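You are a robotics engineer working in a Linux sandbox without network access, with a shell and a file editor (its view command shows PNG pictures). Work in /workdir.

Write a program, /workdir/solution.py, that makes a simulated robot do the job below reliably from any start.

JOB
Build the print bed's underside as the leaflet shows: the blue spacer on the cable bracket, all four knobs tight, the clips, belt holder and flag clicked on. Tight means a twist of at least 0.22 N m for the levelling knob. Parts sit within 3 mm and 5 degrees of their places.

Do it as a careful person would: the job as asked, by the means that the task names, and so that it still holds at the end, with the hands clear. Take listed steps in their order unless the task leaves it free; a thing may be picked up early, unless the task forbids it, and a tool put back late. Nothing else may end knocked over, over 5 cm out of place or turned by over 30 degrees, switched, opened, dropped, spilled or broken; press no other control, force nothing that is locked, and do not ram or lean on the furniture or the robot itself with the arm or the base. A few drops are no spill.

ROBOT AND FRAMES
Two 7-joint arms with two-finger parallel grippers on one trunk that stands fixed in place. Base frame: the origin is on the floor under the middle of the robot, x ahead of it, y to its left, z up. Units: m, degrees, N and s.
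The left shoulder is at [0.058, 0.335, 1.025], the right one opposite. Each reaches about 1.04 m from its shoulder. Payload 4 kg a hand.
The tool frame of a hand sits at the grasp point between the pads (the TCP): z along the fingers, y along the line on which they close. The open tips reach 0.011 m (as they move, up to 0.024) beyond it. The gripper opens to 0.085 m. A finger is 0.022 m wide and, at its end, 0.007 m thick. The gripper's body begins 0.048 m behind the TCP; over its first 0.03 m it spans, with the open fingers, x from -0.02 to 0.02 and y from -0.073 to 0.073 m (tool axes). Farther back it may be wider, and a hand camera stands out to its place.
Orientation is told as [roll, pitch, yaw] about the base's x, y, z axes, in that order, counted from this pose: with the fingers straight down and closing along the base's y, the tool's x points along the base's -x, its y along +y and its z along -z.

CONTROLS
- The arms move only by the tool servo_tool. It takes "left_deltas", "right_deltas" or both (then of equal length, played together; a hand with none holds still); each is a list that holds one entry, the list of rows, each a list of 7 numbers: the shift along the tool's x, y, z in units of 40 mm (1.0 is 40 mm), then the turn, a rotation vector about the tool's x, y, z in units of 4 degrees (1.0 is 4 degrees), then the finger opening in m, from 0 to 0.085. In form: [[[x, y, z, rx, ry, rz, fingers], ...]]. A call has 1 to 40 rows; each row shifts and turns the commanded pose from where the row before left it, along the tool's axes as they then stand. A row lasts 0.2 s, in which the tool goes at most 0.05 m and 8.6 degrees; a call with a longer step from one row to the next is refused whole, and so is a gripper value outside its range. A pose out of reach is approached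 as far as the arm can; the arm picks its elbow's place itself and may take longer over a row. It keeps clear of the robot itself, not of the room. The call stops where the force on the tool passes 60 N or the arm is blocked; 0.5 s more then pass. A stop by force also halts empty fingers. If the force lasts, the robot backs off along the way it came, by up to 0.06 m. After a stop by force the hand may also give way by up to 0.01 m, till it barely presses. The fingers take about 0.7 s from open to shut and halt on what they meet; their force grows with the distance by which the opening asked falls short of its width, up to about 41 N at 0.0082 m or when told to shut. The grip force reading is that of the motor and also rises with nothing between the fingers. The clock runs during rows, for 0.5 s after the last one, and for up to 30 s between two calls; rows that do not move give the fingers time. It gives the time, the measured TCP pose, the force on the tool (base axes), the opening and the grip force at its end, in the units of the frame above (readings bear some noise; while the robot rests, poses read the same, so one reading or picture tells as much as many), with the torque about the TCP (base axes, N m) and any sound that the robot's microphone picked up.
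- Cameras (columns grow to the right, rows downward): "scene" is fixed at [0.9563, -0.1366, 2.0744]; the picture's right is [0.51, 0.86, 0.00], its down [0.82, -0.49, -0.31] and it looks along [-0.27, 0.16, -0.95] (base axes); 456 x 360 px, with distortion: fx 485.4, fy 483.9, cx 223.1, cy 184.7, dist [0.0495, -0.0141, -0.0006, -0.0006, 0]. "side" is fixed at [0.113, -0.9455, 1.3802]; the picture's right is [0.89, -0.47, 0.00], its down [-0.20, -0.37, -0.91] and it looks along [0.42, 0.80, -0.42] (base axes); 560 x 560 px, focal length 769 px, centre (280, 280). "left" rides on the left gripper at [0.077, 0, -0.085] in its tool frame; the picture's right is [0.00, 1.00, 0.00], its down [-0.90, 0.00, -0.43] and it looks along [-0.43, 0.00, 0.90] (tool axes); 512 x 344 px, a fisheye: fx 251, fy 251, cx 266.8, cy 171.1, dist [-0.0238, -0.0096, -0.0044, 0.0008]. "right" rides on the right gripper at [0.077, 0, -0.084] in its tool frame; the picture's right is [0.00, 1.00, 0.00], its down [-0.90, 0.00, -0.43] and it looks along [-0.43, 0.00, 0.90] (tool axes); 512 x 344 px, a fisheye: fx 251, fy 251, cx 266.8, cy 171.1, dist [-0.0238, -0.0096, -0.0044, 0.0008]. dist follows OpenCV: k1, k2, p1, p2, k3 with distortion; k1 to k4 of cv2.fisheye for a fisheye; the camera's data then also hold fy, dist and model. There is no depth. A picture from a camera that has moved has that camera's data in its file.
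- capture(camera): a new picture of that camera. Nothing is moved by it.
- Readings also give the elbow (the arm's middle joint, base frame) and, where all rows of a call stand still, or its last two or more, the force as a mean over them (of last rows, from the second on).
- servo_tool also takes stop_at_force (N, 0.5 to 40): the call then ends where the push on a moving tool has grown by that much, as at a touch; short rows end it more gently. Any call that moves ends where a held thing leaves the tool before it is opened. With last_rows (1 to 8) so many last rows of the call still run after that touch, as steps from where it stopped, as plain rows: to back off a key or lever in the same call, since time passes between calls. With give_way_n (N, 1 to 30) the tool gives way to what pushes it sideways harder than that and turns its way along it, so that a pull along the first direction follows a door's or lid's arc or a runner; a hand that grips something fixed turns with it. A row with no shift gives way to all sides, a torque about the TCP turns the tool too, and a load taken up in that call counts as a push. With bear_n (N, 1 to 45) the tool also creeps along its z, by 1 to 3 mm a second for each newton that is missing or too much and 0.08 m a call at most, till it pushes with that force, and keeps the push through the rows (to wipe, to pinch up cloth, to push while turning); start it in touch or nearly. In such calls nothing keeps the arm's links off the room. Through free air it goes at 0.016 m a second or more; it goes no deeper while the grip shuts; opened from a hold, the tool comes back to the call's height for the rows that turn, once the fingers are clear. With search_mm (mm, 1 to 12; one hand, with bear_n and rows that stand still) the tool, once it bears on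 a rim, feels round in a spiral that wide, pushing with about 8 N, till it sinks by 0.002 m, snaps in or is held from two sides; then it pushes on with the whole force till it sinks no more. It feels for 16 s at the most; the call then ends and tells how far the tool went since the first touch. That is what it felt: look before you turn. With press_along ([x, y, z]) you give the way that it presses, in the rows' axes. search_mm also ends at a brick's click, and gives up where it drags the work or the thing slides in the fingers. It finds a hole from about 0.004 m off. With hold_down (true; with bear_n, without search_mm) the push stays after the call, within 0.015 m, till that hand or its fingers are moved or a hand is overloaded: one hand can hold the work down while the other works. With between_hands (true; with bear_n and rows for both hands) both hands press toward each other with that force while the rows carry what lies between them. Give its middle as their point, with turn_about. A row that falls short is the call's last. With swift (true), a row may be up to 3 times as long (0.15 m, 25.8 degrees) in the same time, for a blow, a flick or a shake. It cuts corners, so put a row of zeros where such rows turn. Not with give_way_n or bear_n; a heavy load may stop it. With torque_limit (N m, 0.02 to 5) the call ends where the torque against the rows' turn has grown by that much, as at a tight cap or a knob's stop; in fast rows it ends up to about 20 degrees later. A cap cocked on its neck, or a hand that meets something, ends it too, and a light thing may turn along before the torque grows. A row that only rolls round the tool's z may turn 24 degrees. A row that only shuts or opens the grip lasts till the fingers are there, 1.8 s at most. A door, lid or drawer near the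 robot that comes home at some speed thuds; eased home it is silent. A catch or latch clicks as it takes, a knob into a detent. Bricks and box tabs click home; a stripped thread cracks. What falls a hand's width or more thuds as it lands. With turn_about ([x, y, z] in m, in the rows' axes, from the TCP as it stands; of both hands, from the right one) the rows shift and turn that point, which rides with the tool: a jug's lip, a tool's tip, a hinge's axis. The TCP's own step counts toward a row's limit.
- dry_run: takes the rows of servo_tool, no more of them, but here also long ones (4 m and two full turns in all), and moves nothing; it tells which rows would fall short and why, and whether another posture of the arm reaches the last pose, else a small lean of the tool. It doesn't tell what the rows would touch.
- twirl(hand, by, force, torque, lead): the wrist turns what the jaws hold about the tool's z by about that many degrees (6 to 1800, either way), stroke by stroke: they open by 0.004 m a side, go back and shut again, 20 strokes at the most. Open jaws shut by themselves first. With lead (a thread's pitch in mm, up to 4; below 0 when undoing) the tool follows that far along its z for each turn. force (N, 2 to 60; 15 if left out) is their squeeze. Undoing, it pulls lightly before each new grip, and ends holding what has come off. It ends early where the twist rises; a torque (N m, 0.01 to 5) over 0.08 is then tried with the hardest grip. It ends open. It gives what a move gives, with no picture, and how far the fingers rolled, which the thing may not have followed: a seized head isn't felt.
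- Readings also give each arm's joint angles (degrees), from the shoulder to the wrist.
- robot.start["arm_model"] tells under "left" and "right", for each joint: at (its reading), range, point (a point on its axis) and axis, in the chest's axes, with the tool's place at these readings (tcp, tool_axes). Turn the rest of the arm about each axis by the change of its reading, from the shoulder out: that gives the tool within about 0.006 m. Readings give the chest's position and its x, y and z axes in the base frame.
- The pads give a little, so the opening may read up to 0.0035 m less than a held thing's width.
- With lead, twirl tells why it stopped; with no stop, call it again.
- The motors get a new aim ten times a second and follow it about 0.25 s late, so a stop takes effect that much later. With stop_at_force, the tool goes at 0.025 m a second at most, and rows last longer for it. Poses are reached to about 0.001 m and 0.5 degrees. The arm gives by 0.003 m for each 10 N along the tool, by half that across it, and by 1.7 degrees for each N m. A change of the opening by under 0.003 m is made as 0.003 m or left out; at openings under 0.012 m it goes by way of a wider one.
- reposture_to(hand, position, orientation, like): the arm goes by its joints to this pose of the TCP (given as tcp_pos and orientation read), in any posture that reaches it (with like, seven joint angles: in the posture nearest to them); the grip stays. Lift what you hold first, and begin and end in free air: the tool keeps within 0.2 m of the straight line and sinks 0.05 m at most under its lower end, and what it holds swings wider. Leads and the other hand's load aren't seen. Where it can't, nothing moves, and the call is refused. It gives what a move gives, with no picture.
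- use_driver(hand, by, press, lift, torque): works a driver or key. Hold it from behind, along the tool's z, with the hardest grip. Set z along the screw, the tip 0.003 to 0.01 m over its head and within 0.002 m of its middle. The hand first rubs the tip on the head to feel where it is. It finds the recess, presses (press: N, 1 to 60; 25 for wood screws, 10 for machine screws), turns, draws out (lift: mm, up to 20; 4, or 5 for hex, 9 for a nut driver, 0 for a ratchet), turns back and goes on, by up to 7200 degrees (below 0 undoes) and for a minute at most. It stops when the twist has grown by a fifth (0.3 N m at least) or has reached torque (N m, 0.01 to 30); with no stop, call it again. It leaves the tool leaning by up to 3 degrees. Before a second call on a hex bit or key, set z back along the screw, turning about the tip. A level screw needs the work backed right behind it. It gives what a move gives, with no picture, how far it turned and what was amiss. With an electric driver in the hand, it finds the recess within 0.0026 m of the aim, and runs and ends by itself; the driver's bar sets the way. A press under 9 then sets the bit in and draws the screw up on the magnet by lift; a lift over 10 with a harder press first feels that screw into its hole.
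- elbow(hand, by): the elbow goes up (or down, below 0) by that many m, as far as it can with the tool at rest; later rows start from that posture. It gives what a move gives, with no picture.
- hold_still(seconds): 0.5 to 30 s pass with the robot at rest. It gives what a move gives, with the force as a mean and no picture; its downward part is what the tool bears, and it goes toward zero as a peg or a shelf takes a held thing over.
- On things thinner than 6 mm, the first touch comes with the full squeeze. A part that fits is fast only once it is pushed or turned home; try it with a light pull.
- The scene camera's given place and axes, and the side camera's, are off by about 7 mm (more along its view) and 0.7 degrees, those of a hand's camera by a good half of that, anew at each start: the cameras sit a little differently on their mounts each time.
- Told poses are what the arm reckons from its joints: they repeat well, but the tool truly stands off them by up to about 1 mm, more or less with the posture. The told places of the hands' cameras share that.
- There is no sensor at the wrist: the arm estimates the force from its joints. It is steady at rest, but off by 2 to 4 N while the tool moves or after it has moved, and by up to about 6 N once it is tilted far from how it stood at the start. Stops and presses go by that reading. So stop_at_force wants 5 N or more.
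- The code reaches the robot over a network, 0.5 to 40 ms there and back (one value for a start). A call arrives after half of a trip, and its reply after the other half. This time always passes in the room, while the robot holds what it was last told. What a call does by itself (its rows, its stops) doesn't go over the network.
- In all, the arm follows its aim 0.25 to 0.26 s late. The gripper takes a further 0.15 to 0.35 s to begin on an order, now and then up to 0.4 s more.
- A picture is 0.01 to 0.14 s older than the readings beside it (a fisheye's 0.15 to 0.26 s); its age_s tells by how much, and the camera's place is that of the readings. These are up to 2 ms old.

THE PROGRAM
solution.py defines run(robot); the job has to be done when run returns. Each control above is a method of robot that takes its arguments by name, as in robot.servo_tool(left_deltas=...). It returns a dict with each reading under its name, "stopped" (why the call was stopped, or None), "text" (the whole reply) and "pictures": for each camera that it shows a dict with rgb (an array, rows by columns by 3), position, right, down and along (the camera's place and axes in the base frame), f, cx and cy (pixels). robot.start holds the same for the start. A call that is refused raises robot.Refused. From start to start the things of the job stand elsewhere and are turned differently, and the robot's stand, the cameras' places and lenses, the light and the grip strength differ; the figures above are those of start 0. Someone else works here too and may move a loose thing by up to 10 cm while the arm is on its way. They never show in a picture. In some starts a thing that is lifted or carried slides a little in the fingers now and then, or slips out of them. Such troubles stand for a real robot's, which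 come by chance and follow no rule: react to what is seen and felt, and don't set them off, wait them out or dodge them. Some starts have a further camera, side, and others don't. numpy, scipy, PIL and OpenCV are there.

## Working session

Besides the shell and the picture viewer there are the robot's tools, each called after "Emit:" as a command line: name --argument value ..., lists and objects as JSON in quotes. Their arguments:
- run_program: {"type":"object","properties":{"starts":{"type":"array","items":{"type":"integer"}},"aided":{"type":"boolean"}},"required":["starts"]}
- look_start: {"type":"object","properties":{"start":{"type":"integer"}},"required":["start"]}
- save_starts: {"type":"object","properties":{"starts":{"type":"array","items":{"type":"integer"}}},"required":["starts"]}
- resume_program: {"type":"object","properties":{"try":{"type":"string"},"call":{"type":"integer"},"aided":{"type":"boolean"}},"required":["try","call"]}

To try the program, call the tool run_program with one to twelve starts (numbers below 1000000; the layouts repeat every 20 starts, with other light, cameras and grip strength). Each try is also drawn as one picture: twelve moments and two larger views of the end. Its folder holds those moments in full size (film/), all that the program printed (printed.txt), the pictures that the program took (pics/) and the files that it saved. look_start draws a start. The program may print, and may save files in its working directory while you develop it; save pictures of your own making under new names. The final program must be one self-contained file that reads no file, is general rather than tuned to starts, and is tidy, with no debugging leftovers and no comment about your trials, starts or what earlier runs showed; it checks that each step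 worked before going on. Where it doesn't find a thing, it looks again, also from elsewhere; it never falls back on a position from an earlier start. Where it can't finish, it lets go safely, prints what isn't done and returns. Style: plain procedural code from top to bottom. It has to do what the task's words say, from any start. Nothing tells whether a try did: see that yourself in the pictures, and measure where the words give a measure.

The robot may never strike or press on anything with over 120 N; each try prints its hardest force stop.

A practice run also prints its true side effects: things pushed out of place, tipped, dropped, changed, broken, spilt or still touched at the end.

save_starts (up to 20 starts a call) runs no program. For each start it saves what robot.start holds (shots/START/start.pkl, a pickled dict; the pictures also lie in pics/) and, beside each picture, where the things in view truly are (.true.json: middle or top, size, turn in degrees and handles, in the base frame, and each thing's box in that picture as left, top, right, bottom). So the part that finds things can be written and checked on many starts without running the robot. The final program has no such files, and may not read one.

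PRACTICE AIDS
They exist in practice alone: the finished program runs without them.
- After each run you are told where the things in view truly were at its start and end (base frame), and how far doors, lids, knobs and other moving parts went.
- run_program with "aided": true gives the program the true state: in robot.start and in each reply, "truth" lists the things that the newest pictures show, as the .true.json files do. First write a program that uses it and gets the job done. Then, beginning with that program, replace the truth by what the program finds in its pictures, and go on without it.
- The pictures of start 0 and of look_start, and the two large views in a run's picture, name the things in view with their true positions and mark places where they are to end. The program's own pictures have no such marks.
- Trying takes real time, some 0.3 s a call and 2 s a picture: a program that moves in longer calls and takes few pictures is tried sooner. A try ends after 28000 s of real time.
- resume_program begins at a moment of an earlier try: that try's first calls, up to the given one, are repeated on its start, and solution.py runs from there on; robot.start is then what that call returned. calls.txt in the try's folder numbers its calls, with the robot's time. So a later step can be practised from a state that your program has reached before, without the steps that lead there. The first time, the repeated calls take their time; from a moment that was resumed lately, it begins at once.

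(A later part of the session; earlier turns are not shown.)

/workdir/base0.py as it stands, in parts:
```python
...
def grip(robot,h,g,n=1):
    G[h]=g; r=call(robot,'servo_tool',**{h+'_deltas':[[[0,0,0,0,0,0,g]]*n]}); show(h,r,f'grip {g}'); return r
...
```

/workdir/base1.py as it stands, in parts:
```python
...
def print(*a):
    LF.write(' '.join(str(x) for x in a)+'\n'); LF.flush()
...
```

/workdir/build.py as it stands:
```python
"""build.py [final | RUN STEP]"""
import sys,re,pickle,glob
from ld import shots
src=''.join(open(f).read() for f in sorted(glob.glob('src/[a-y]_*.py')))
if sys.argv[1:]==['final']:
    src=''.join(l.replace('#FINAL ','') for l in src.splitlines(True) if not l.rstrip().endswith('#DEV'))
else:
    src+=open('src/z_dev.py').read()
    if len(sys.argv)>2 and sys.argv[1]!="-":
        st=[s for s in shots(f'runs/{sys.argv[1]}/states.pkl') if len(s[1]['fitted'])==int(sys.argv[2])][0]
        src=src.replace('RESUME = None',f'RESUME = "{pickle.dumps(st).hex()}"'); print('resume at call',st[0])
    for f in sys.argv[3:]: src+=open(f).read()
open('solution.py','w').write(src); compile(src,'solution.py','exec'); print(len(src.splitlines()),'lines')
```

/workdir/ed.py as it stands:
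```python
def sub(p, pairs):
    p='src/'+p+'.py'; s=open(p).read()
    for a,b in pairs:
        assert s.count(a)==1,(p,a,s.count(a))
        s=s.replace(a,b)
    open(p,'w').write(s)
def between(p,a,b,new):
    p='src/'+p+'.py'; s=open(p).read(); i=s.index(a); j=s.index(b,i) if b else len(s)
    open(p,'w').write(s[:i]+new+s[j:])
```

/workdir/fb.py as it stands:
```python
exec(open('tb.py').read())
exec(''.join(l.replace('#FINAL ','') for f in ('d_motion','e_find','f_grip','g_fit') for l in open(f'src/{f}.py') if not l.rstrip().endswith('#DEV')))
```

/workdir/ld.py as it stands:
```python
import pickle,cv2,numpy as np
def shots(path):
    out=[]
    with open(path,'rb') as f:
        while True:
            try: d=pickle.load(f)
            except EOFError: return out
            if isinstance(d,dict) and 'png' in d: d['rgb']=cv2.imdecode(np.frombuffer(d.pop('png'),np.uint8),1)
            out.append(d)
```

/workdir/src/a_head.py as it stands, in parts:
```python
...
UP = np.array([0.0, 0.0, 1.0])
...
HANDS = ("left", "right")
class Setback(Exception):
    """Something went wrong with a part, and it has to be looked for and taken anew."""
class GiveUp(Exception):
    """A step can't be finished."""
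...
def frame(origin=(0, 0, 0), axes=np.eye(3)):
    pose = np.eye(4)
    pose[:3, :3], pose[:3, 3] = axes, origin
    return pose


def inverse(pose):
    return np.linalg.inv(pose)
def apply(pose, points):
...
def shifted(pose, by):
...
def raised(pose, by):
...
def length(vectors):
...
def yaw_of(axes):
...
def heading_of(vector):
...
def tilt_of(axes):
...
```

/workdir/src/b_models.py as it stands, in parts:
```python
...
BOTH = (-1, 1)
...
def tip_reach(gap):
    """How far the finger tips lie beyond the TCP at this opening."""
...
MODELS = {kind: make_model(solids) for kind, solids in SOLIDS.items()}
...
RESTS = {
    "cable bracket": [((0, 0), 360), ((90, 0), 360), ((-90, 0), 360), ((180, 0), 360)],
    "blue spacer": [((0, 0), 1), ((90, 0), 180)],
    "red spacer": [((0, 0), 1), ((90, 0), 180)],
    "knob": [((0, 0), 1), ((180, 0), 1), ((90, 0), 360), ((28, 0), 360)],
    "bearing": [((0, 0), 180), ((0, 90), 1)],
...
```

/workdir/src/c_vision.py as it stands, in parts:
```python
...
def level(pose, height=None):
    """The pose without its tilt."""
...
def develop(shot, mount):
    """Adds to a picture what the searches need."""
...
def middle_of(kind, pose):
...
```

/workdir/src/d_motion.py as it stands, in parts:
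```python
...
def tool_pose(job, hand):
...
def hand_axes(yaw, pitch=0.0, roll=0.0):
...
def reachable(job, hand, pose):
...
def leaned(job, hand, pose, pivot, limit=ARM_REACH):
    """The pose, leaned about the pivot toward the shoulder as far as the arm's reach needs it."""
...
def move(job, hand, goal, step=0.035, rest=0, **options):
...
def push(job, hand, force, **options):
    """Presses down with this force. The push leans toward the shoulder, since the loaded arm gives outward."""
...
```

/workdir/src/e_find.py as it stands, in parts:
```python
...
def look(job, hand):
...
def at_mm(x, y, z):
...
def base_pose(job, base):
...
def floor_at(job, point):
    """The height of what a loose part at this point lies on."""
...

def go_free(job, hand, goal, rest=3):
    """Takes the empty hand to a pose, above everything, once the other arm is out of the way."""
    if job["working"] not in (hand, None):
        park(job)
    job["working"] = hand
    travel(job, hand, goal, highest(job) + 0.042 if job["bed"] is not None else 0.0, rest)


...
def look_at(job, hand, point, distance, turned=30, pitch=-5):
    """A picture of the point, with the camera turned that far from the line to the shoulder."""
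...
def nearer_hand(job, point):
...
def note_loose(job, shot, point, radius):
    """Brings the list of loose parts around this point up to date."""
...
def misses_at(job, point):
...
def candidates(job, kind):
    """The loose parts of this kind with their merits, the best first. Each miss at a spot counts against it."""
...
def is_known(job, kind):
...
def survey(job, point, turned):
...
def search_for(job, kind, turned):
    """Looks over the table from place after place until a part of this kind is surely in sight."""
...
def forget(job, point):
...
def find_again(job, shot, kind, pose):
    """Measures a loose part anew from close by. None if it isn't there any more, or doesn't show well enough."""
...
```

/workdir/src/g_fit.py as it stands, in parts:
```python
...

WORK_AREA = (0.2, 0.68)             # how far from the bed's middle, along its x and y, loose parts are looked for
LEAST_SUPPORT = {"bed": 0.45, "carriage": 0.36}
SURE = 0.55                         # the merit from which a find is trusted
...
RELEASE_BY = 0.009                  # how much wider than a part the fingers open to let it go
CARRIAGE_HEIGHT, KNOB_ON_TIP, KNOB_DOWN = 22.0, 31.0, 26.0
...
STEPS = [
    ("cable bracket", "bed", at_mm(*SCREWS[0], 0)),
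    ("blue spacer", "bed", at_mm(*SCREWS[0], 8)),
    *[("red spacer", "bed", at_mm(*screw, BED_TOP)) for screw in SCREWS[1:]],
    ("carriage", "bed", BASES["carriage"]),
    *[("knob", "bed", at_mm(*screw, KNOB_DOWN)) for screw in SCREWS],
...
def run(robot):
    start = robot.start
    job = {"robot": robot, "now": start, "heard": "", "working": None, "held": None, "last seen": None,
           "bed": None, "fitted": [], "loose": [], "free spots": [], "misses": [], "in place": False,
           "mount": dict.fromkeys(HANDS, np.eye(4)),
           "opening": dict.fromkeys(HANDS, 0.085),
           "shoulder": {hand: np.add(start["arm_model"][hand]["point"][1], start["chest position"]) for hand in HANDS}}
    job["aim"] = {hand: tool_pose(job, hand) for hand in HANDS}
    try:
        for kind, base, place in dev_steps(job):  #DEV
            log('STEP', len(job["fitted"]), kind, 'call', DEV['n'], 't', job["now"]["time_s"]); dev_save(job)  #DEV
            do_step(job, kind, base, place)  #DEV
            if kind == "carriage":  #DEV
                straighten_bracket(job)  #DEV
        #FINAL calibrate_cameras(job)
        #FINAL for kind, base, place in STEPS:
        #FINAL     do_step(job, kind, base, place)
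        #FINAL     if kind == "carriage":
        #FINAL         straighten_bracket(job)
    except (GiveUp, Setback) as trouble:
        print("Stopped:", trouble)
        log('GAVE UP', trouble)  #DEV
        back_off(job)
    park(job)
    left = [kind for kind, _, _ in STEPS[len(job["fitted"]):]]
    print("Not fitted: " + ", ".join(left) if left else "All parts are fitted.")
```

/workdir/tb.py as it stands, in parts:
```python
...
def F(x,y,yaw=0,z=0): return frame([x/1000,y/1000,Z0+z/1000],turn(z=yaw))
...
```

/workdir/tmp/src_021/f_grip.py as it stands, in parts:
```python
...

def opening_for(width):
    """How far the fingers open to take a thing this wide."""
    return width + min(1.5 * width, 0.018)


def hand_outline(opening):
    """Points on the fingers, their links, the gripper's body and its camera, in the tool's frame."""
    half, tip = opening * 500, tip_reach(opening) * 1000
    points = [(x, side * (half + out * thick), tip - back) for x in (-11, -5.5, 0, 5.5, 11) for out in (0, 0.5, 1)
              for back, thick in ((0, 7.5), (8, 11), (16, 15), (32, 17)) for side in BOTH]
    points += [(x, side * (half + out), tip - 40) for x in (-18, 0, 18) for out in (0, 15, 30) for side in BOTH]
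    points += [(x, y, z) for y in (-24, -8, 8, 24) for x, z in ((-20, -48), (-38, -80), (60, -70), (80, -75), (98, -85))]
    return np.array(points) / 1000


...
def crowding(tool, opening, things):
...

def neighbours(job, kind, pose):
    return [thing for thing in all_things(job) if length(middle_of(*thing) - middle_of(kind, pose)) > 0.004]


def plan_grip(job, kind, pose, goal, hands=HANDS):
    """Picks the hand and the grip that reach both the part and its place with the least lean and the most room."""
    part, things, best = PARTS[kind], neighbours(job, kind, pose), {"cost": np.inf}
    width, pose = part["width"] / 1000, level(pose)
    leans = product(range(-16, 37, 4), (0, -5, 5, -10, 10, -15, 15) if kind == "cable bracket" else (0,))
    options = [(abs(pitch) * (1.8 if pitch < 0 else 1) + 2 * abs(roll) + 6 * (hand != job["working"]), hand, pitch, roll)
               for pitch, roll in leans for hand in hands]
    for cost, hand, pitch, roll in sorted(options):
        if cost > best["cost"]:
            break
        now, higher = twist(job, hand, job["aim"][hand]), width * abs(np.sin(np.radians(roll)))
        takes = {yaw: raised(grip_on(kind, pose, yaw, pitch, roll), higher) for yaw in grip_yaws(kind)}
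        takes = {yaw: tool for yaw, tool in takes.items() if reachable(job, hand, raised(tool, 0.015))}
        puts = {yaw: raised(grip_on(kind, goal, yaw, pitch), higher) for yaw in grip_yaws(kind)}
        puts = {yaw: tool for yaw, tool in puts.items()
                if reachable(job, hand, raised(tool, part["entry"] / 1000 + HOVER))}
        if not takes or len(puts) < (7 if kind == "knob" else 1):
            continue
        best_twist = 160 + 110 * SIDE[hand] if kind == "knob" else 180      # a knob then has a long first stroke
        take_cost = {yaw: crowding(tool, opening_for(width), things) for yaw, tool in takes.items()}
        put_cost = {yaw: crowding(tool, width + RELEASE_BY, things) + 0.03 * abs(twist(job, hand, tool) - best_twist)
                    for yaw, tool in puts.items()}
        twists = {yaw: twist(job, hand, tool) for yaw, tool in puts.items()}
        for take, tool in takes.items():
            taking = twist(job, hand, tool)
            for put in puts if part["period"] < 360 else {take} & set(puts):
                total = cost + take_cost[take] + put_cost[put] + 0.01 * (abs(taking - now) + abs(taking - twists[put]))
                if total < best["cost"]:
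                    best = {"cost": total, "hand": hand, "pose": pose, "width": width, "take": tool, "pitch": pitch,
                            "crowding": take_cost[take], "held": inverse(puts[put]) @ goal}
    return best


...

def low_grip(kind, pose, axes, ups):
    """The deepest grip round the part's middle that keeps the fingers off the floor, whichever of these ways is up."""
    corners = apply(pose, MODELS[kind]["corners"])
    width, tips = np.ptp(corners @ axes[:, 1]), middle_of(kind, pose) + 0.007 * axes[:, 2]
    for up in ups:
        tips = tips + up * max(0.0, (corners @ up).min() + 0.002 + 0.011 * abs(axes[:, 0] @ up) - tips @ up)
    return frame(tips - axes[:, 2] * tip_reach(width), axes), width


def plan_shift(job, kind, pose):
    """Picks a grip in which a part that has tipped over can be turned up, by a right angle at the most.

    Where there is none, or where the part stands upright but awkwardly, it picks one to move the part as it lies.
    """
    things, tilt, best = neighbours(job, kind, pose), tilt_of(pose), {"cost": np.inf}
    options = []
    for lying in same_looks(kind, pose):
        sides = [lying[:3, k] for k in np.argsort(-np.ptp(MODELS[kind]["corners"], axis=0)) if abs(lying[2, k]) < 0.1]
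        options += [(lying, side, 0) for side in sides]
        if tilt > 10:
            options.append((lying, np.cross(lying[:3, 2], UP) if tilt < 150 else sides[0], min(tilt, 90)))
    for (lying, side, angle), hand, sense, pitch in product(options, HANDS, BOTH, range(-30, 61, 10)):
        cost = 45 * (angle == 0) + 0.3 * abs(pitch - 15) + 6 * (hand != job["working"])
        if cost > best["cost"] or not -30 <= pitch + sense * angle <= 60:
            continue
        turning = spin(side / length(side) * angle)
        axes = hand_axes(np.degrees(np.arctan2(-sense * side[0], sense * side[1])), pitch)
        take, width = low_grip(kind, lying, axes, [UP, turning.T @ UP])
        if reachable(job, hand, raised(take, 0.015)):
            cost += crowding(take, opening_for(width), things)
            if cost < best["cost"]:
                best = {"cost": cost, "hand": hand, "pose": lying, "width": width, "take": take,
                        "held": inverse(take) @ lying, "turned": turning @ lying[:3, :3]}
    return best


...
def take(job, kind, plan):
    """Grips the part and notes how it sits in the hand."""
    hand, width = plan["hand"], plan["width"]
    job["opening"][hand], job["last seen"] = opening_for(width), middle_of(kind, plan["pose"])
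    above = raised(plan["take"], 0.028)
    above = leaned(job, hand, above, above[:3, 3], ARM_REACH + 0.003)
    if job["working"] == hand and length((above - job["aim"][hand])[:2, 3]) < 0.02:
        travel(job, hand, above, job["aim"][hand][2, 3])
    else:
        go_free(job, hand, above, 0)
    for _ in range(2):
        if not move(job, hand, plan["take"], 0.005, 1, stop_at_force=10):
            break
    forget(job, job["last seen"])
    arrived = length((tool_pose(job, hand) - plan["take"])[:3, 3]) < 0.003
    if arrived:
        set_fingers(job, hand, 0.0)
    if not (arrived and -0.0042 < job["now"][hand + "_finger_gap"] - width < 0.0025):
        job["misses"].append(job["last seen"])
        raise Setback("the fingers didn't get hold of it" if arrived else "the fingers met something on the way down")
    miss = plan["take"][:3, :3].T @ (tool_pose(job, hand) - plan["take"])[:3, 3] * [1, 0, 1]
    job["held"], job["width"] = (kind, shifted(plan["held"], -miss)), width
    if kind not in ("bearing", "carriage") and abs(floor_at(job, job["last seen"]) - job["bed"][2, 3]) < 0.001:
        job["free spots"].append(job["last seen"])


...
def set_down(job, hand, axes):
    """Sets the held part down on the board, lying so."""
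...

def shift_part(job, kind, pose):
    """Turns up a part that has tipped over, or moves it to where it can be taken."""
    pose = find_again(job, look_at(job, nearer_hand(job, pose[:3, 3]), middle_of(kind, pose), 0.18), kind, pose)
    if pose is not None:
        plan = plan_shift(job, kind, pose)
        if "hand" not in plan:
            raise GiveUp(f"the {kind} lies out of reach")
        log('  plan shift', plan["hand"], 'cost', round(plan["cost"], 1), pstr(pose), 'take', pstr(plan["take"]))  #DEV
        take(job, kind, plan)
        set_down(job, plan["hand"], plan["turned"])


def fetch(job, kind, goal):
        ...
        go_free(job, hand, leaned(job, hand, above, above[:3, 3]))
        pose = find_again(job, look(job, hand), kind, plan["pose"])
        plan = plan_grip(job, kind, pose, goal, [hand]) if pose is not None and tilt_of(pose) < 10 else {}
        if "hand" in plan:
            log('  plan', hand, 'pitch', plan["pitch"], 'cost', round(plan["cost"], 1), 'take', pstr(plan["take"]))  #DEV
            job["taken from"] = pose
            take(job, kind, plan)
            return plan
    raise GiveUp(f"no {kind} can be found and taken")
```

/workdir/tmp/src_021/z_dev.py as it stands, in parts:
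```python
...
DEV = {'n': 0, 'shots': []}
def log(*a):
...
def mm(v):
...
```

```bash
cd /workdir && cat > tmp/e2.py <<'EOF'
from ed import *
sub('f_grip',[
("for back, thick in ((0, 7.5), (8, 11), (16, 15), (32, 17)) for side in BOTH]","for back, thick in ((0, 7.5), (8, 11), (12, 13), (16, 15), (20, 15), (32, 17)) for side in BOTH]"),
('''def neighbours(job, kind, pose):''','''def hindrance(job, tool, opening, things):
    """What counts against a grip: too little room, and that the fingers have met something in one like it."""
    alike = [other for other in job["blocked"] if length((other - tool)[:3, 3]) < 0.012
             and other[:3, 2] @ tool[:3, 2] > 0.98 and abs(other[:3, 1] @ tool[:3, 1]) > 0.95]
    return crowding(tool, opening, things) + 20 * len(alike)


def neighbours(job, kind, pose):'''),
("""    width, pose = part["width"] / 1000, level(pose)
""","""    width, pose = part["width"] / 1000, pose if tilt_of(pose) > 3 else level(pose)
"""),
("take_cost = {yaw: crowding(tool, opening_for(width), things)","take_cost = {yaw: hindrance(job, tool, opening_for(width), things)"),
(""""crowding": take_cost[take], "held\"""",""""hindrance": take_cost[take], "held\""""),
('''def low_grip(kind, pose, axes, ups):
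    """The deepest grip round the part's middle that keeps the fingers off the floor, whichever of these ways is up."""
    corners = apply(pose, MODELS[kind]["corners"])
    width, tips = np.ptp(corners @ axes[:, 1]), middle_of(kind, pose) + 0.007 * axes[:, 2]
''','''def low_grip(kind, pose, axes, aside, ups):
    """The deepest grip near the part's middle that keeps the fingers off the floor, whichever of these ways is up."""
    corners = apply(pose, MODELS[kind]["corners"])
    width, tips = np.ptp(corners @ axes[:, 1]), middle_of(kind, pose) + axes @ [aside, 0, 0.007]
'''),
("""    for (lying, side, angle), hand, sense, pitch in product(options, HANDS, BOTH, range(-30, 61, 10)):
        cost = 45 * (angle == 0) + 0.3 * abs(pitch - 15) + 6 * (hand != job["working"])
""","""    ways = product((0, -0.005, 0.005), options, HANDS, BOTH, range(-30, 61, 10))
    for aside, (lying, side, angle), hand, sense, pitch in ways:
        cost = 45 * (angle == 0) + 0.3 * abs(pitch - 15) + 6 * (hand != job["working"]) + 2000 * abs(aside)
"""),
("""hand_axes(np.degrees(np.arctan2(-sense * side[0], sense * side[1])), pitch)
        take, width = low_grip(kind, lying, axes, [UP, turning.T @ UP])
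""","""hand_axes(heading_of(sense * side) - 90, pitch)
        take, width = low_grip(kind, lying, axes, aside, [UP, turning.T @ UP])
"""),
("""            cost += crowding(take, opening_for(width), things)
            if cost < best["cost"]:
                best = {"cost": cost, "hand": hand, "pose": lying, "width": width, "take": take,
""","""            against = hindrance(job, take, opening_for(width), things)
            cost += against + 100 * (against > AWKWARD)
            if cost < best["cost"]:
                best = {"cost": cost, "hand": hand, "pose": lying, "width": width, "take": take, "hindrance": against,
"""),
("""        job["misses"].append(job["last seen"])
        raise Setback("the fingers didn't get hold""","""        job["misses"].append(job["last seen"])
        job["blocked"].append(plan["take"])
        raise Setback("the fingers didn't get hold"""),
("""    if kind not in ("bearing", "carriage") and abs(floor_at(job, job["last seen"]) - job["bed"][2, 3]) < 0.001:
""","""    if kind not in ("bearing", "carriage") and floor_at(job, job["last seen"]) == floor_at(job, None):
"""),
])
between('f_grip','def shift_part(',None,'''def drag_free(job, kind, pose):
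    """Draws a part that no grip reaches away from what it lies against, with the shut fingers on its top."""
    things, middle = neighbours(job, kind, pose), middle_of(kind, pose)
    heights = apply(pose, MODELS[kind]["corners"])[:, 2]
    marks = np.vstack([apply(place, MODELS[other]["points"]) for other, place in things])
    away = middle - marks[marks[:, 2] > heights.min() + 0.002]
    away = (away / length(away)[:, None] ** 5).sum(0) * [1, 1, 0]
    options = []
    for hand, yaw, pitch in product(HANDS, range(0, 360, 15), (0, 10, 20, 30)):
        axes = hand_axes(yaw, pitch)
        tool = frame(np.r_[middle[:2], heights.max()] + 0.011 * axes[:, 0] * (pitch > 0) - axes[:, 2] * tip_reach(0), axes)
        if reachable(job, hand, raised(tool, 0.01)):
            options.append((hindrance(job, tool, 0.0, things) + 0.3 * pitch, hand, tool))
    if not options:
        raise GiveUp(f"the {kind} lies out of reach")
    _, hand, tool = min(options, key=itemgetter(0))
    log('  drag', hand, round(_, 1), pstr(tool), mm(away / length(away)))  #DEV
    job["opening"][hand] = 0.0
    go_free(job, hand, raised(tool, 0.005), 1)
    push(job, hand, 6)
    move(job, hand, shifted(job["aim"][hand], 0.025 * away / length(away)), 0.003, bear_n=6,
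         press_along=(-tool[2, :3]).tolist())
    move(job, hand, raised(job["aim"][hand], 0.02), 0.01)
    job["blocked"].append(tool)
    forget(job, middle)


def shift_part(job, kind, pose):
    """Turns up a part that has tipped over, or moves it to where it can be taken."""
    pose = find_again(job, look_at(job, nearer_hand(job, pose[:3, 3]), middle_of(kind, pose), 0.18), kind, pose)
    if pose is None:
        return
    plan = plan_shift(job, kind, pose)
    log('  plan shift', plan.get("hand"), 'cost', round(plan["cost"], 1), pstr(pose), 'take', "hand" in plan and pstr(plan["take"]))  #DEV
    if "hand" not in plan or is_awkward(plan) and (on_bed(job, pose) or misses_at(job, job["last seen"])):
        drag_free(job, kind, pose)
    else:
        take(job, kind, plan)
        set_down(job, plan["hand"], plan["turned"])


def is_awkward(plan):
    return "hand" not in plan or plan["hindrance"] > AWKWARD


def best_finds(job, kind):
    """The poses of the likeliest parts of this kind. One that has fallen on the bed comes first: it is in the way."""
    found = candidates(job, kind)
    if job["last seen"] is not None:
        found = [(merit, pose) for merit, pose in found if merit > SURE and on_bed(job, pose)] or found
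    return [pose for merit, pose in found if merit >= min(found[0][0], max(SURE, found[0][0] - 0.15))]


def fetch(job, kind, goal):
    """Finds a part of this kind, measures it from just above and takes it. Gives the plan of the grip."""
    shifts_left, angles = 4 * (kind in RESTS), [30, 130, 80, 180]
    for _ in range(16):
        if angles:
            search_for(job, kind, angles[0])
            angles = angles if is_known(job, kind) else angles[1:]
        poses = best_finds(job, kind)
        if not poses:
            continue
        plans = [plan_grip(job, kind, pose, goal) for pose in poses if tilt_of(pose) < UPRIGHT]
        plan = min(plans, key=itemgetter("cost"), default={})
        if shifts_left and is_awkward(plan):
            shift_part(job, kind, plan.get("pose", poses[0]))
            shifts_left -= 1
            continue
        if "hand" not in plan:
            break
        higher = 0.025 * min(misses_at(job, middle_of(kind, plan["pose"])), 2)       # out of the hand's own shadow
        hand, above = plan["hand"], raised(plan["take"], (0.1 if kind == "carriage" else 0.055) + higher)
        job["opening"][hand] = 0.085 if kind == "carriage" else opening_for(plan["width"])
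        go_free(job, hand, leaned(job, hand, above, above[:3, 3]))
        pose = find_again(job, look(job, hand), kind, plan["pose"])
        plan = plan_grip(job, kind, pose, goal, [hand]) if pose is not None and tilt_of(pose) < UPRIGHT else {}
        if "hand" in plan and not (shifts_left and is_awkward(plan)):
            log('  plan', hand, 'pitch', plan["pitch"], 'cost', round(plan["cost"], 1), round(plan["hindrance"]), 'take', pstr(plan["take"]))  #DEV
            job["taken from"] = pose
            take(job, kind, plan)
            return plan
    raise Setback("none can be found and reached")
''')
sub('e_find',[('''def go_free(job''','''def on_bed(job, pose):
    return floor_at(job, pose[:3, 3]) > floor_at(job, None)


def go_free(job''')])
sub('g_fit',[("""WORK_AREA = (0.2, 0.68) ""","""AWKWARD = 30                        # the hindrance from which a part is moved before it is taken
UPRIGHT = 25                        # the tilt up to which a part is taken as it lies
WORK_AREA = (0.2, 0.68) """),
(""""misses": [], "in place": False,""",""""misses": [], "blocked": [], "in place": False,"""),
])
EOF
PYTHONPATH=. python tmp/e2.py && cat > t35.py <<'EOF'
"""nominal plans offline"""
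exec(open('fb.py').read())
def pstr(P): return f"{np.round(P[:3,3]*1000,1).tolist()} {np.round(Rotation.from_matrix(P[:3,:3]).as_euler('xyz',degrees=True),0).tolist()}"
import sys
for run in sys.argv[1:]:
  for n,st in shots(f'runs/{run}/states.pkl'):
    j=dict(st); j['blocked']=[]; k=len(j['fitted'])
    kind,base,place=STEPS[k]; rest = place @ at_mm(0, 0, KNOB_ON_TIP - KNOB_DOWN) if kind == "knob" else place
    t=time.time(); j['last seen']=None
    P=[plan_grip(j,kind,p,base_pose(j,base)@rest) for p in best_finds(j,kind) if tilt_of(p)<25]
    if P:
        p=min(P,key=itemgetter('cost')); print(k,kind[:6],p.get('hand','-')[0],p.get('pitch'),round(p['cost']),round(p.get('hindrance',-1)),round(time.time()-t,1),end=' | ')
  print()
EOF
python t35.py 020_start9 020_start12 020_start17 020_start23
```

```text
1 blue s l 4 12 0 0.0 | 2 red sp l 12 12 0 0.1 | 3 red sp l 0 0 0 0.1 | 5 carria l 0 1 0 0.0 | 6 knob l 8 10 0 0.1 | 7 knob l 20 22 0 0.1 | 8 knob r 8 17 0 0.1 | 9 knob r 0 2 0 0.0 | 10 bearin r 28 46 0 0.0 | 11 bearin r 12 27 0 0.0 | 13 clip r 20 22 0 0.0 | 14 clip r 8 10 0 0.0 | 15 clip r 4 6 0 0.0 | 16 belt h l 0 9 0 0.0 | 17 flag r 0 9 0 0.0 | 
1 blue s l 4 12 0 0.0 | 2 red sp l 12 12 0 0.1 | 3 red sp l 0 0 0 0.1 | 4 red sp l 0 0 0 0.0 | 5 carria l 0 1 0 0.0 | 6 knob l 8 10 0 0.1 | 7 knob l 20 22 0 0.1 | 8 knob l 16 17 0 0.1 | 9 knob r 4 12 0 0.0 | 10 bearin r 28 44 0 0.0 | 11 bearin r 12 27 0 0.0 | Traceback (most recent call last):
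  File "/workdir/t35.py", line 12, in <module>
    p=min(P,key=itemgetter('cost')); print(k,kind[:6],p.get('hand','-')[0],p.get('pitch'),round(p['cost']),round(p.get('hindrance',-1)),round(time.time()-t,1),end=' | ')
                                                                                          ~~~~~^^^^^^^^^^^
OverflowError: cannot convert float infinity to integer
```

```bash
cd /workdir && python - <<'EOF'
from ed import *
sub('f_grip',[('''raise Setback("none can be found and reached")''','''raise GiveUp(f"no {kind} can be found and taken")''')])
EOF
sed -i "s/round(p\['cost'\])/round(min(p['cost'],999))/" t35.py && python t35.py 020_start12 020_start17 020_start23 | tr -d '\n' | tr '|' '\n' | awk '$(NF-1)!=0' ; cat > t36.py <<'EOF'
exec(open('fb.py').read())
def pstr(P): return f"{np.round(P[:3,3]*1000,1).tolist()} {np.round(Rotation.from_matrix(P[:3,:3]).as_euler('xyz',degrees=True),0).tolist()}"
for run,k,kind,pose in (('021_start4',9,'bearing',F(698.7,8.2,-1,5)),('021_start2',9,'bearing',F(742,12.4,135.7,5)),('021_start15',14,'flag',F(648.3,1.7,0,4))):
    j=dict([st for n,st in shots(f'runs/{run}/states.pkl') if len(st['fitted'])==k][0]); j['blocked']=[]
    j['loose']=[t for t in j['loose'] if t[0]!=kind]
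    goal=j['bed']@at_mm(0,-37,27.5); t=time.time()
    p=plan_grip(j,kind,pose,goal); print(run,'grip',p.get('hand'),p.get('pitch'),p['cost'],p.get('hindrance'),round(time.time()-t,1))
    p=plan_shift(j,kind,pose); print('  shift',p.get('hand'),p['cost'],p.get('hindrance'),pstr(p['take']),p['width'],round(time.time()-t,1))
for run,ns in (('021_start6',(335,337,364,372,385,389)),('021_start15',(484,486,488,504)),('021_start2',(597,599,604)),('021_start4',(859,865,872,889,891))):
  for s in [s for s in shots(f'runs/{run}/shots.pkl') if s['n'] in ns]:
    j=dict(s['job']); j['misses']=[]; develop(s,j['mount'][s['hand']]); t=time.time()
    if run=='021_start4': j['bed']=F(691.7,74.3,-.8)
    F_=note_loose(j,s,np.array([.67,.05,.749]),.12)
    print(run,s['n'],round(time.time()-t,1),[(k[:4],(p[:3,3]*1000).round().astype(int).tolist(),round(yaw_of(p)),round(tilt_of(p)),round(float(m),2)) for k,p,m in F_ if m>.35])
EOF
python t36.py
```

```text
 12 bearin - None 999 -1 0.0 
021_start4 grip right 16 48.58903724414143 17.46221983924004 0.1
  shift right 56.5 0.0 [698.5, -2.1, 781.6] [180.0, -20.0, 89.0] 0.028800000000000048 0.2
021_start2 grip right 20 86.33798338006712 50.360533171585345 0.0
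  shift left 193.68393342301812 41.183933423018125 [737.8, 16.5, 782.1] [180.0, -20.0, -44.0] 0.018900000000000028 0.2
021_start15 grip left 0 81.23989846879275 38.64523744012599 0.1
  shift left 189.35428535280818 42.85428535280816 [642.5, 1.7, 781.7] [180.0, -20.0, 0.0] 0.019799999999999998 0.3
021_start6 335 0.3 [('clip', [637, 52, 781], 9, 90, 0.41)]
021_start6 337 0.3 [('clip', [636, 53, 781], 4, 90, 0.64)]
021_start6 364 0.3 [('clip', [636, 53, 781], 5, 90, 0.67)]
021_start6 372 0.3 [('clip', [636, 52, 781], 5, 90, 0.59)]
021_start6 385 0.4 []
021_start6 389 0.4 [('clip', [636, 52, 781], 4, 90, 0.63)]
021_start15 484 0.5 [('knob', [730, -28, 749], 0, 0, 0.42)]
021_start15 486 0.3 []
021_start15 488 0.2 []
021_start15 504 0.3 [('knob', [729, -27, 749], -3, 0, 0.65), ('flag', [648, 2, 753], 0, 0, 0.56)]
021_start2 597 0.5 [('knob', [694, -50, 765], 95, 180, 0.68)]
021_start2 599 0.2 []
021_start2 604 0.3 [('knob', [692, -47, 749], -4, 0, 0.66), ('flag', [614, 33, 760], 93, 90, 0.41)]
021_start4 859 0.5 [('bear', [699, 7, 754], -1, 0, 0.54), ('bear', [734, 112, 754], 82, 0, 0.44), ('bear', [699, 7, 754], -3, 0, 0.36)]
021_start4 865 0.2 [('bear', [699, 3, 754], 1, 0, 0.54), ('bear', [697, 21, 776], -1, 0, 0.56), ('bear', [672, 131, 776], 169, 0, 0.46), ('bear', [670, 122, 754], 170, 0, 0.49), ('bear', [717, 132, 776], -1, 0, 0.6), ('bear', [716, 123, 754], -1, 0, 0.62), ('bear', [671, 132, 776], -2, 0, 0.35), ('bear', [670, 123, 754], -5, 0, 0.48)]
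021_start4 872 0.2 [('bear', [699, 8, 754], -2, 0, 0.89), ('bear', [698, 17, 776], -1, 0, 0.54), ('bear', [697, 21, 754], 2, 0, 0.46)]
021_start4 889 0.3 [('bear', [698, 7, 754], 5, 0, 0.7)]
021_start4 891 0.4 [('bear', [698, 8, 754], -3, 0, 0.82), ('bear', [694, 23, 776], -2, 0, 0.4), ('bear', [698, 7, 754], 0, 0, 0.52)]awk: cmd. line:1: (FILENAME=- FNR=51) fatal: attempt to access field -1
```

```bash
cd /workdir && time python evd.py pale,red,brick,blue,orange,yellow,teal 2 2>&1 | cut -c1-210
```

```text
time/shot 0.92
cable bracketnear  n   7 miss   2 wrong   0 merit p5/50 0.65 0.71 <.5: 0 err p50/95 0.3 0.9 >3.5: 0 yaw>5: 0 [0.1 0.2] [0.4 0.3]
cable bracketfar   n   2 miss   0 wrong   0 merit p5/50 0.68 0.71 <.5: 0 err p50/95 0.3 0.4 >3.5: 0 yaw>5: 0 [-0.1 -0.2] [0.1 0.1]
   false 15 [(775, 150, 3, 0.83), (825, 175, 2, 0.77), (800, 150, 1, 0.7), (650, 100, 2, 0.47), (675, 125, 1, 0.43), (700, 100, 2, 0.42), (825, 200, 3, 0.41), (700, 25, 1, 0.41)]
blue spacer  near  n   9 miss   0 wrong   0 merit p5/50 0.71 0.77 <.5: 0 err p50/95 0.7 0.9 >3.5: 0 yaw>5: 0 [-0.1  0.1] [0.4 0.5]
blue spacer  far   n   7 miss   0 wrong   0 merit p5/50 0.64 0.70 <.5: 0 err p50/95 0.7 1.4 >3.5: 0 yaw>5: 0 [-0.6 -0.4] [0.4 0.3]
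   false 3 [(775, 150, 3, 0.71)]
red spacer   near  n  43 miss   0 wrong   0 merit p5/50 0.74 0.81 <.5: 0 err p50/95 0.7 1.3 >3.5: 0 yaw>5: 0 [0.3 0.3] [0.6 0.5]
red spacer   far   n  50 miss   0 wrong   0 merit p5/50 0.68 0.77 <.5: 0 err p50/95 0.6 1.9 >3.5: 0 yaw>5: 0 [-0.5 -0.1] [0.7 0.4]
   false 7 [(775, 0, 3, 0.76), (625, 150, 1, 0.76), (625, 0, 1, 0.69), (700, -75, 1, 0.55), (775, -100, 1, 0.46)]
knob         near  n  26 miss   0 wrong   0 merit p5/50 0.66 0.69 <.5: 0 err p50/95 0.6 1.7 >3.5: 0 yaw>5: 0 [0.2 0.2] [0.6 0.7]
knob         far   n 104 miss   0 wrong   0 merit p5/50 0.66 0.69 <.5: 0 err p50/95 0.7 3.4 >3.5: 5 yaw>5: 0 [0.2 0.1] [1.7 0.7]
   false 1 [(625, -25, 1, 0.53)]
bearing      near  n  14 miss   0 wrong   0 merit p5/50 0.68 0.88 <.5: 0 err p50/95 0.9 1.6 >3.5: 0 yaw>5: 0 [-0.5  0.4] [0.5 0.8]
bearing      far   n  10 miss   0 wrong   0 merit p5/50 0.53 0.68 <.5: 0 err p50/95 1.5 2.3 >3.5: 0 yaw>5: 0 [ 0.9 -0.5] [1.  0.8]
   false 182 [(725, -25, 9, 0.96), (675, 100, 5, 0.9399999976158142), (725, 100, 10, 0.91), (700, 25, 7, 0.8299999833106995), (725, 125, 11, 0.7200000286102295), (675, 25, 4, 0.6200000047683716), (750, 125, 2, 
clip         near  n  15 miss   0 wrong   0 merit p5/50 0.79 0.85 <.5: 0 err p50/95 0.9 1.5 >3.5: 0 yaw>5: 0 [-0.7  0.2] [0.4 0.6]
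clip         far   n  46 miss   0 wrong   0 merit p5/50 0.75 0.81 <.5: 0 err p50/95 0.8 1.7 >3.5: 0 yaw>5: 0 [0.1 0.3] [0.8 0.6]
   false 11 [(725, 100, 3, 0.8), (675, 100, 3, 0.8), (700, 25, 3, 0.79), (700, 50, 1, 0.79), (700, -225, 1, 0.4)]
flag         near  n   4 miss   0 wrong   0 merit p5/50 0.81 0.86 <.5: 0 err p50/95 0.7 1.0 >3.5: 0 yaw>5: 0 [-0.1  0.1] [0.7 0.2]
flag         far   n  27 miss   0 wrong   0 merit p5/50 0.75 0.85 <.5: 0 err p50/95 0.9 2.4 >3.5: 0 yaw>5: 0 [0.3 0.3] [0.9 0.7]
   false 169 [(800, 150, 3, 0.59), (775, -275, 10, 0.54), (775, 225, 2, 0.52), (725, -125, 2, 0.51), (700, 150, 3, 0.49), (725, 150, 2, 0.48), (825, 225, 49, 0.47), (575, 25, 2, 0.46), (775, -200, 10, 0.46)]
belt holder  near  n   2 miss   0 wrong   0 merit p5/50 0.68 0.76 <.5: 0 err p50/95 0.6 0.7 >3.5: 0 yaw>5: 0 [0.5 0.2] [0.2 0. ]
belt holder  far   n  25 miss   0 wrong   0 merit p5/50 0.78 0.86 <.5: 0 err p50/95 0.8 2.5 >3.5: 0 yaw>5: 0 [0.1 0. ] [1.1 0.7]
   false 11 [(675, 225, 3, 0.9), (700, 75, 6, 0.79), (700, 100, 2, 0.5)]
real	1m15.635s
user	2m26.493s
sys	0m2.839s
```

```bash
cd /workdir && python - <<'EOF'
from ed import *
sub('f_grip',[("if merit > SURE and on_bed(job, pose)] or found","if merit > SURE + 0.07 and on_bed(job, pose)] or found")])
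EOF
cat > o3.py <<'EOF'


def dev_order(job):
    """one step of an o2 run, from any call of it"""
    STEPS[:] = STEPS[:7] + STEPS[10:]
    del STEPS[len(job['fitted']) + 1:]
    job['aim'] = {hand: tool_pose(job, hand) for hand in HANDS}
    job['working'] = min(HANDS, key=lambda hand: job['aim'][hand][2, 3])
    job['loose'] = [t for t in job['loose'] if t[0] != STEPS[-1][0]]
    job['opening'] = {hand: min(0.085, round(job['now'][hand + '_finger_gap'], 3)) for hand in HANDS}
    survey(job, job['bed'][:3, 3] + [0, 0.2 * (len(STEPS) == 6 and job['aim']['left'][1, 3] > 0.5), 0], 30)
EOF
python build.py 021_start2 9 o3.py && python lint.py | head
```

```text
resume at call 314
1884 lines
unused local curved in prism
unused local edge in make_model
unused local least in blobs
unused local labels in blobs
unused local stats in blobs
unused local shot in floors_under
unused local pixel in floors_under
unused local floor_at in floors_under
unused local yaws in gleams
unused local out in genexpr
```

Emit:
resume_program --try "021_start2" --call 314

```text
start 2: the program ran to its end; ended at 931 s after 131 calls; force stops 0; side effects: none; picture: runs/022_start2/film.png
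truly, at the start (base frame, m): cable bracket middle [0.827, 0.209, 0.758], turned -180.0 degrees; short bed spacer middle [0.777, 0.225, 0.756], turned -90.0 degrees; long bed spacer middle [0.73, 0.225, 0.758], turned -90.0 degrees; long bed spacer middle [0.683, 0.225, 0.758], turned -90.0 degrees; long bed spacer middle [0.636, 0.225, 0.758], turned -90.0 degrees; bed carriage middle [0.715, 0.363, 0.767], turned -90.0 degrees; linear bearing middle [0.769, -0.213, 0.76], turned -90.0 degrees; linear bearing middle [0.769, -0.273, 0.76], turned -90.0 degrees; linear bearing middle [0.701, -0.273, 0.76], turned -90.0 degrees; levelling knob middle [0.771, -0.073, 0.757], turned -90.0 degrees; levelling knob middle [0.771, -0.143, 0.757], turned -90.0 degrees; levelling knob middle [0.701, -0.073, 0.757], turned -90.0 degrees; levelling knob middle [0.701, -0.143, 0.757], turned -90.0 degrees; bearing clip middle [0.637, -0.202, 0.762], turned -90.0 degrees; bearing clip middle [0.637, -0.272, 0.762], turned -90.0 degrees; bearing clip middle [0.701, -0.212, 0.762], turned -90.0 degrees
truly, at the end (base frame, m): cable bracket middle [0.785, 0.156, 0.758], turned -93.0 degrees; short bed spacer middle [0.769, 0.157, 0.764], turned -24.0 degrees; long bed spacer middle [0.617, 0.009, 0.762], turned 89.0 degrees; long bed spacer middle [0.62, 0.159, 0.762], turned -93.0 degrees; long bed spacer middle [0.767, 0.007, 0.762], turned -108.0 degrees; bed carriage middle [0.693, 0.083, 0.777], turned -91.0 degrees; linear bearing middle [0.72, 0.121, 0.786], turned -91.0 degrees; linear bearing middle [0.668, 0.121, 0.786], turned -91.0 degrees; linear bearing middle [0.693, 0.047, 0.786], turned 90.0 degrees; levelling knob middle [0.773, -0.066, 0.757], turned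 -90.0 degrees; levelling knob middle [0.772, -0.136, 0.757], turned -90.0 degrees; levelling knob middle [0.694, -0.05, 0.757], turned -67.0 degrees; levelling knob middle [0.617, 0.009, 0.783], turned -125.0 degrees; bearing clip middle [0.638, -0.194, 0.762], turned -90.0 degrees; bearing clip middle [0.638, -0.264, 0.762], turned -90.0 degrees; bearing clip middle [0.7, -0.204, 0.762], turned -88.0 degrees
bearing: the fingers met something on the way down; trying again
bearing: the fingers met something on the way down; trying again
All parts are fitted.
```

```bash
cd /workdir && grep -vE "^  \[|   shot|     lift|follow|seen" runs/022_start2/log.txt | sed -E 's/ rpy / /g; s/, /,/g' | cut -c1-150
```

```text
STEP 9 bearing call 319 t 660.7
  plan shift left cost 194.9 [741.7,12.4,754.0] [-0.0,0.0,135.7] take [737.5,16.5,782.4] [180.0,-20.0,-44.3]
  drag left 35.9 [739.3,11.8,799.2] [180.0,-30.0,15.0] [-980.7,-195.4,-0.0]
  plan shift left cost 188.8 [738.2,12.2,754.0] [-0.0,0.0,134.9] take [734.1,16.4,782.4] [180.0,-20.0,-45.1]
  drag left 22.5 [736.5,10.5,799.2] [180.0,-30.0,45.0] [-955.0,-296.8,-0.0]
  plan shift left cost 188.8 [724.6,13.4,754.0] [-0.0,0.0,133.5] take [720.6,17.7,782.4] [180.0,-20.0,-46.5]
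  drag left 3.0 [724.6,6.8,798.4] [-180.0,-10.0,-90.0] [-632.8,-774.3,-0.0]
  plan shift left cost 188.7 [719.9,9.0,754.0] [-0.0,0.0,134.8] take [715.8,13.2,782.4] [180.0,-20.0,-45.2]
  drag left 3.0 [723.2,3.2,798.4] [180.0,-10.0,-60.0] [-531.7,-847.0,-0.0]
  plan right pitch 8 cost 67.9 45 take [722.7,10.7,784.3] [180.0,-8.0,52.8]
  SETBACK the fingers met something on the way down
   check bearing 0.0 False
   check bearing 0.0 False
  plan shift right cost 189.0 [724.2,14.1,754.0] [0.0,-0.0,142.6] take [719.5,17.7,782.5] [180.0,-20.0,-37.4]
  drag left 5.9 [729.9,10.8,798.5] [180.0,-10.0,-30.0] [-574.8,-818.3,-0.0]
  plan shift left cost 188.9 [721.1,10.5,754.0] [-0.0,-0.0,141.5] take [716.5,14.1,782.4] [180.0,-20.0,-38.5]
  drag left 6.0 [723.2,10.5,799.2] [180.0,-20.0,-0.0] [-554.2,-832.4,-0.0]
  plan right pitch 20 cost 62.6 27 take [713.8,-1.6,785.4] [180.0,-20.0,55.5]
  SETBACK the fingers met something on the way down
   check bearing 0.0 False
   check bearing 0.0 False
  plan shift right cost 188.9 [718.2,5.7,754.0] [-0.0,-0.0,143.9] take [713.5,9.1,782.4] [180.0,-20.0,-36.1]
  drag left 6.0 [720.1,6.7,799.2] [180.0,-20.0,30.0] [-538.1,-842.9,-0.0]
  plan right pitch 8 cost 42.5 19 take [711.7,-5.8,784.3] [180.0,-8.0,53.3]
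   held 0.68 [-0.7,-0.0,-0.0] [0.0,0.0,-0.3]
   down 7 off [-0.2,1.1,1.2] entry 6.5
   down 11 off [-0.1,1.0,1.1] entry 6.5
   home off [-0.1,1.2,1.2] 
   check bearing 0.79 [-0.1,0.3,0.1] [-0.0,0.0,2.3]
```

```bash
cd /workdir
grep -A5 "  drag" runs/022_start2/log.txt | grep -v shot | sed -E "s/, /,/g; s/'//g; s/ +/ /g; s/ q7.*//" | cut -c1-130 | head -42; grep "follow bed" runs/022_start2/log.txt | awk '{print $4,$5}' | tr '\n' ' '
```

```text
 drag left 35.9 [739.3,11.8,799.2] rpy [180.0,-30.0,15.0] [-980.7,-195.4,-0.0]
 [330] t681.7 r 15 [428.7,-446.2,1025.7] [0.1,-5.0,-54.9] F [-0.7,0.8,0.3] Tz -0.1 g 85.3 0.0
 [331] t687.1 l 24 [739.5,11.7,803.9] [0.0,29.9,-164.7] F [-1.7,0.7,0.3] Tz -0.08 g 0.0 31.9
 [332] t688.8 l 6 {bear_n: 6} [737.2,12.1,798.9] [0.2,30.0,-164.7] F [-0.6,-0.6,6.1] Tz -0.04 g 0.0 31.6
 [333] t691.2 l 9 {bear_n: 6} [712.8,8.0,790.8] [0.0,29.9,-164.7] F [0.3,-0.9,1.5] Tz 0.04 g 0.0 32.1
 [334] t692.3 l 3 [712.7,8.6,810.9] [0.0,29.9,-164.7] F [-1.4,0.0,-0.9] Tz -0.07 g 0.0 32.0
--
 drag left 22.5 [736.5,10.5,799.2] rpy [180.0,-30.0,45.0] [-955.0,-296.8,-0.0]
 [341] t712.1 l 34 [736.7,10.9,804.4] [-0.1,30.0,-135.1] F [-0.9,-0.5,0.0] Tz -0.02 g 0.0 33.4
 [342] t713.9 l 6 {bear_n: 6} [735.3,11.1,797.8] [0.2,30.1,-135.0] F [-1.0,0.2,6.4] Tz -0.04 g 0.0 33.0
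 [343] t716.2 l 9 {bear_n: 6} [710.2,4.6,791.8] [0.0,30.1,-135.1] F [0.4,-2.2,2.5] Tz 0.14 g 0.0 33.0
 [344] t717.4 l 3 [709.9,4.4,811.6] [0.0,30.0,-135.1] F [-0.8,-1.3,-0.5] Tz 0.04 g 0.0 33.6
 [345] t724.5 l 33 [691.8,14.7,911.0] [-2.0,-3.0,4.6] F [-0.1,-0.3,-0.3] Tz 0.01 g 0.0 33.8
--
 drag left 3.0 [724.6,6.8,798.4] rpy [-180.0,-10.0,-90.0] [-632.8,-774.3,-0.0]
 [351] t734.5 l 17 [724.3,6.5,803.6] [0.0,9.9,90.0] F [-0.2,-0.5,0.5] Tz 0.06 g 0.0 34.8
 [352] t736.3 l 6 {bear_n: 6} [723.4,8.0,797.3] [-0.1,10.0,90.0] F [1.2,-1.0,5.5] Tz -0.06 g 0.0 33.3
 [353] t738.6 l 9 {bear_n: 6} [706.3,-11.8,789.9] [0.0,9.9,90.0] F [-1.7,1.0,1.8] Tz 0.13 g 0.0 34.5
 [354] t739.8 l 3 [706.2,-11.0,810.5] [0.0,10.0,90.0] F [-1.4,0.1,-1.4] Tz -0.09 g 0.0 34.2
 [355] t743.5 l 16 [684.7,14.4,912.6] [-1.3,-1.6,4.3] F [-0.5,-1.8,-0.2] Tz -0.07 g 0.0 34.6
--
 drag left 3.0 [723.2,3.2,798.4] rpy [180.0,-10.0,-60.0] [-531.7,-847.0,-0.0]
 [361] t754.0 l 20 [723.7,3.6,803.5] [0.1,9.9,120.1] F [-2.2,-1.8,0.6] Tz 0.02 g 0.0 34.6
 [362] t755.7 l 6 {bear_n: 6} [721.5,4.4,797.1] [-0.2,10.1,120.1] F [-1.3,-1.0,6.8] Tz 0.08 g 0.0 32.2
 [363] t758.1 l 9 {bear_n: 6} [706.7,-17.1,788.6] [0.1,9.8,120.1] F [-1.8,-0.2,0.9] Tz 0.09 g 0.0 34.9
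 [364] t759.2 l 3 [706.8,-16.7,810.1] [0.1,9.9,120.1] F [-1.0,-0.3,-0.2] Tz 0.03 g 0.0 33.9
 [365] t763.5 l 19 [679.1,9.8,912.2] [-1.3,-1.7,3.7] F [-0.8,-0.4,0.5] Tz 0.02 g 0.0 34.7
--
 drag left 5.9 [729.9,10.8,798.5] rpy [180.0,-10.0,-30.0] [-574.8,-818.3,-0.0]
 [386] t802.3 r 15 [430.7,-445.2,1026.1] [0.0,-5.3,-54.7] F [-1.3,1.3,-0.8] Tz -0.02 g 85.3 0.0
 [387] t807.6 l 20 [730.3,11.4,802.8] [-0.3,10.1,150.0] F [0.1,1.0,0.3] Tz -0.11 g 0.0 34.4
 [388] t809.4 l 6 {bear_n: 6} [729.1,12.4,796.7] [-0.3,10.3,149.9] F [0.5,-1.0,4.8] Tz -0.02 g 0.0 32.9
 [389] t811.7 l 9 {bear_n: 6} [713.8,-8.1,790.7] [-0.3,10.1,149.9] F [-0.3,-0.5,0.6] Tz 0.1 g 0.0 34.5
 [390] t812.9 l 3 [713.8,-7.8,810.8] [-0.3,10.1,149.9] F [0.2,0.3,-1.0] Tz -0.03 g 0.0 34.4
--
 drag left 6.0 [723.2,10.5,799.2] rpy [180.0,-20.0,-0.0] [-554.2,-832.4,-0.0]
 [397] t829.9 l 28 [723.1,10.4,803.9] [0.0,19.7,-179.9] F [-0.5,-0.1,1.4] Tz -0.09 g 0.0 34.6
 [398] t831.6 l 6 {bear_n: 6} [721.8,11.2,797.7] [0.1,19.8,-179.9] F [0.1,-0.7,4.6] Tz 0.02 g 0.0 32.3
 [399] t834.0 l 9 {bear_n: 6} [707.2,-9.2,790.3] [-0.1,19.7,-180.0] F [-0.9,0.4,1.5] Tz 0.02 g 0.0 34.7
 [400] t835.1 l 3 [706.7,-9.0,811.2] [0.0,19.7,-179.9] F [-1.2,0.2,-1.2] Tz -0.1 g 0.0 34.3
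 [401] t841.0 l 27 [680.4,10.4,911.8] [-1.2,-1.8,3.6] F [0.1,-1.2,-0.3] Tz 0.02 g 0.0 34.6
--
[692.7, 83.1, [692.8, 83.1, [692.8, 83.2, [692.5, 82.9, [692.4, 83.0, [692.4, 82.8, [692.4, 82.9, [692.9, 83.7, [692.4, 83.1, [692.5, 82.9, [693.0, 83.5, [692.5, 83.0, 
```

```bash
cd /workdir && cat > tmp/e3.py <<'EOF'
from ed import *
sub('f_grip',[
("""    move(job, hand, shifted(job["aim"][hand], 0.025 * away / length(away)), 0.003, bear_n=6,
         press_along=(-tool[2, :3]).tolist())
""","""    move(job, hand, shifted(job["aim"][hand], 0.028 * away / length(away)), 0.006, stop_at_force=15)
"""),
("+ 20 * len(alike)","+ 25 * len(alike)"),
("against = hindrance(job, take, opening_for(width), things)","against = hindrance(job, take, width + RELEASE_BY, things)"),
("""best = {"cost": cost, "hand": hand, "pose": lying, "width": width, "take": take, "hindrance": against,
                        "held": inverse(take) @ lying, "turned": turning @ lying[:3, :3]}""",
"""best = {"cost": cost, "hand": hand, "pose": lying, "width": width, "opening": width + RELEASE_BY,
                        "take": take, "hindrance": against, "held": inverse(take) @ lying,
                        "turned": turning @ lying[:3, :3]}"""),
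("""best = {"cost": total, "hand": hand, "pose": pose, "width": width, "take": tool, "pitch": pitch,
                            "hindrance": take_cost[take], "held": inverse(puts[put]) @ goal}""",
"""best = {"cost": total, "hand": hand, "pose": pose, "width": width, "opening": opening, "take": tool,
                            "pitch": pitch, "hindrance": take_cost[take], "held": inverse(puts[put]) @ goal}"""),
("take_cost = {yaw: hindrance(job, tool, opening_for(width), things)","take_cost = {yaw: hindrance(job, tool, opening, things)"),
("""    leans = product(range(-16""","""    opening = width + min(1.5 * width, 0.018)
    leans = product(range(-16"""),
('''def opening_for(width):
    """How far the fingers open to take a thing this wide."""
    return width + min(1.5 * width, 0.018)


''',''),
("""job["last seen"] = opening_for(width), middle_of""","""job["last seen"] = plan["opening"], middle_of"""),
("""else opening_for(plan["width"])""","""else plan["opening"]"""),
("""        tool = frame(np.r_[middle[:2], heights.max()] + 0.011 * axes[:, 0] * (pitch > 0) - axes[:, 2] * tip_reach(0), axes)
""","""        tips = np.r_[middle[:2], heights.max()] + 0.011 * axes[:, 0] * (pitch > 0)
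        tool = frame(tips - axes[:, 2] * tip_reach(0), axes)
"""),
])
sub('g_fit',[("AWKWARD = 30 ","AWKWARD = 22 ")])
EOF
PYTHONPATH=. python tmp/e3.py && python t36.py | head -6 && python build.py 021_start2 9 o3.py
```

```text
021_start4 grip right 16 48.58903724414143 17.46221983924004 0.1
  shift right 56.5 0.0 [698.6, 0.4, 780.8] [180.0, -10.0, 89.0] 0.02880000000000016 0.2
021_start2 grip right 20 86.33798338006712 50.360533171585345 0.0
  shift left 199.40675559407518 46.90675559407517 [739.9, 14.5, 781.4] [180.0, -10.0, -44.0] 0.018900000000000028 0.1
021_start15 grip left 0 81.23989846879275 38.64523744012599 0.1
  shift left 181.95844179734277 32.45844179734278 [648.3, 1.7, 782.9] [180.0, 0.0, -90.0] 0.014799999999999924 0.3
resume at call 314
1881 lines
```

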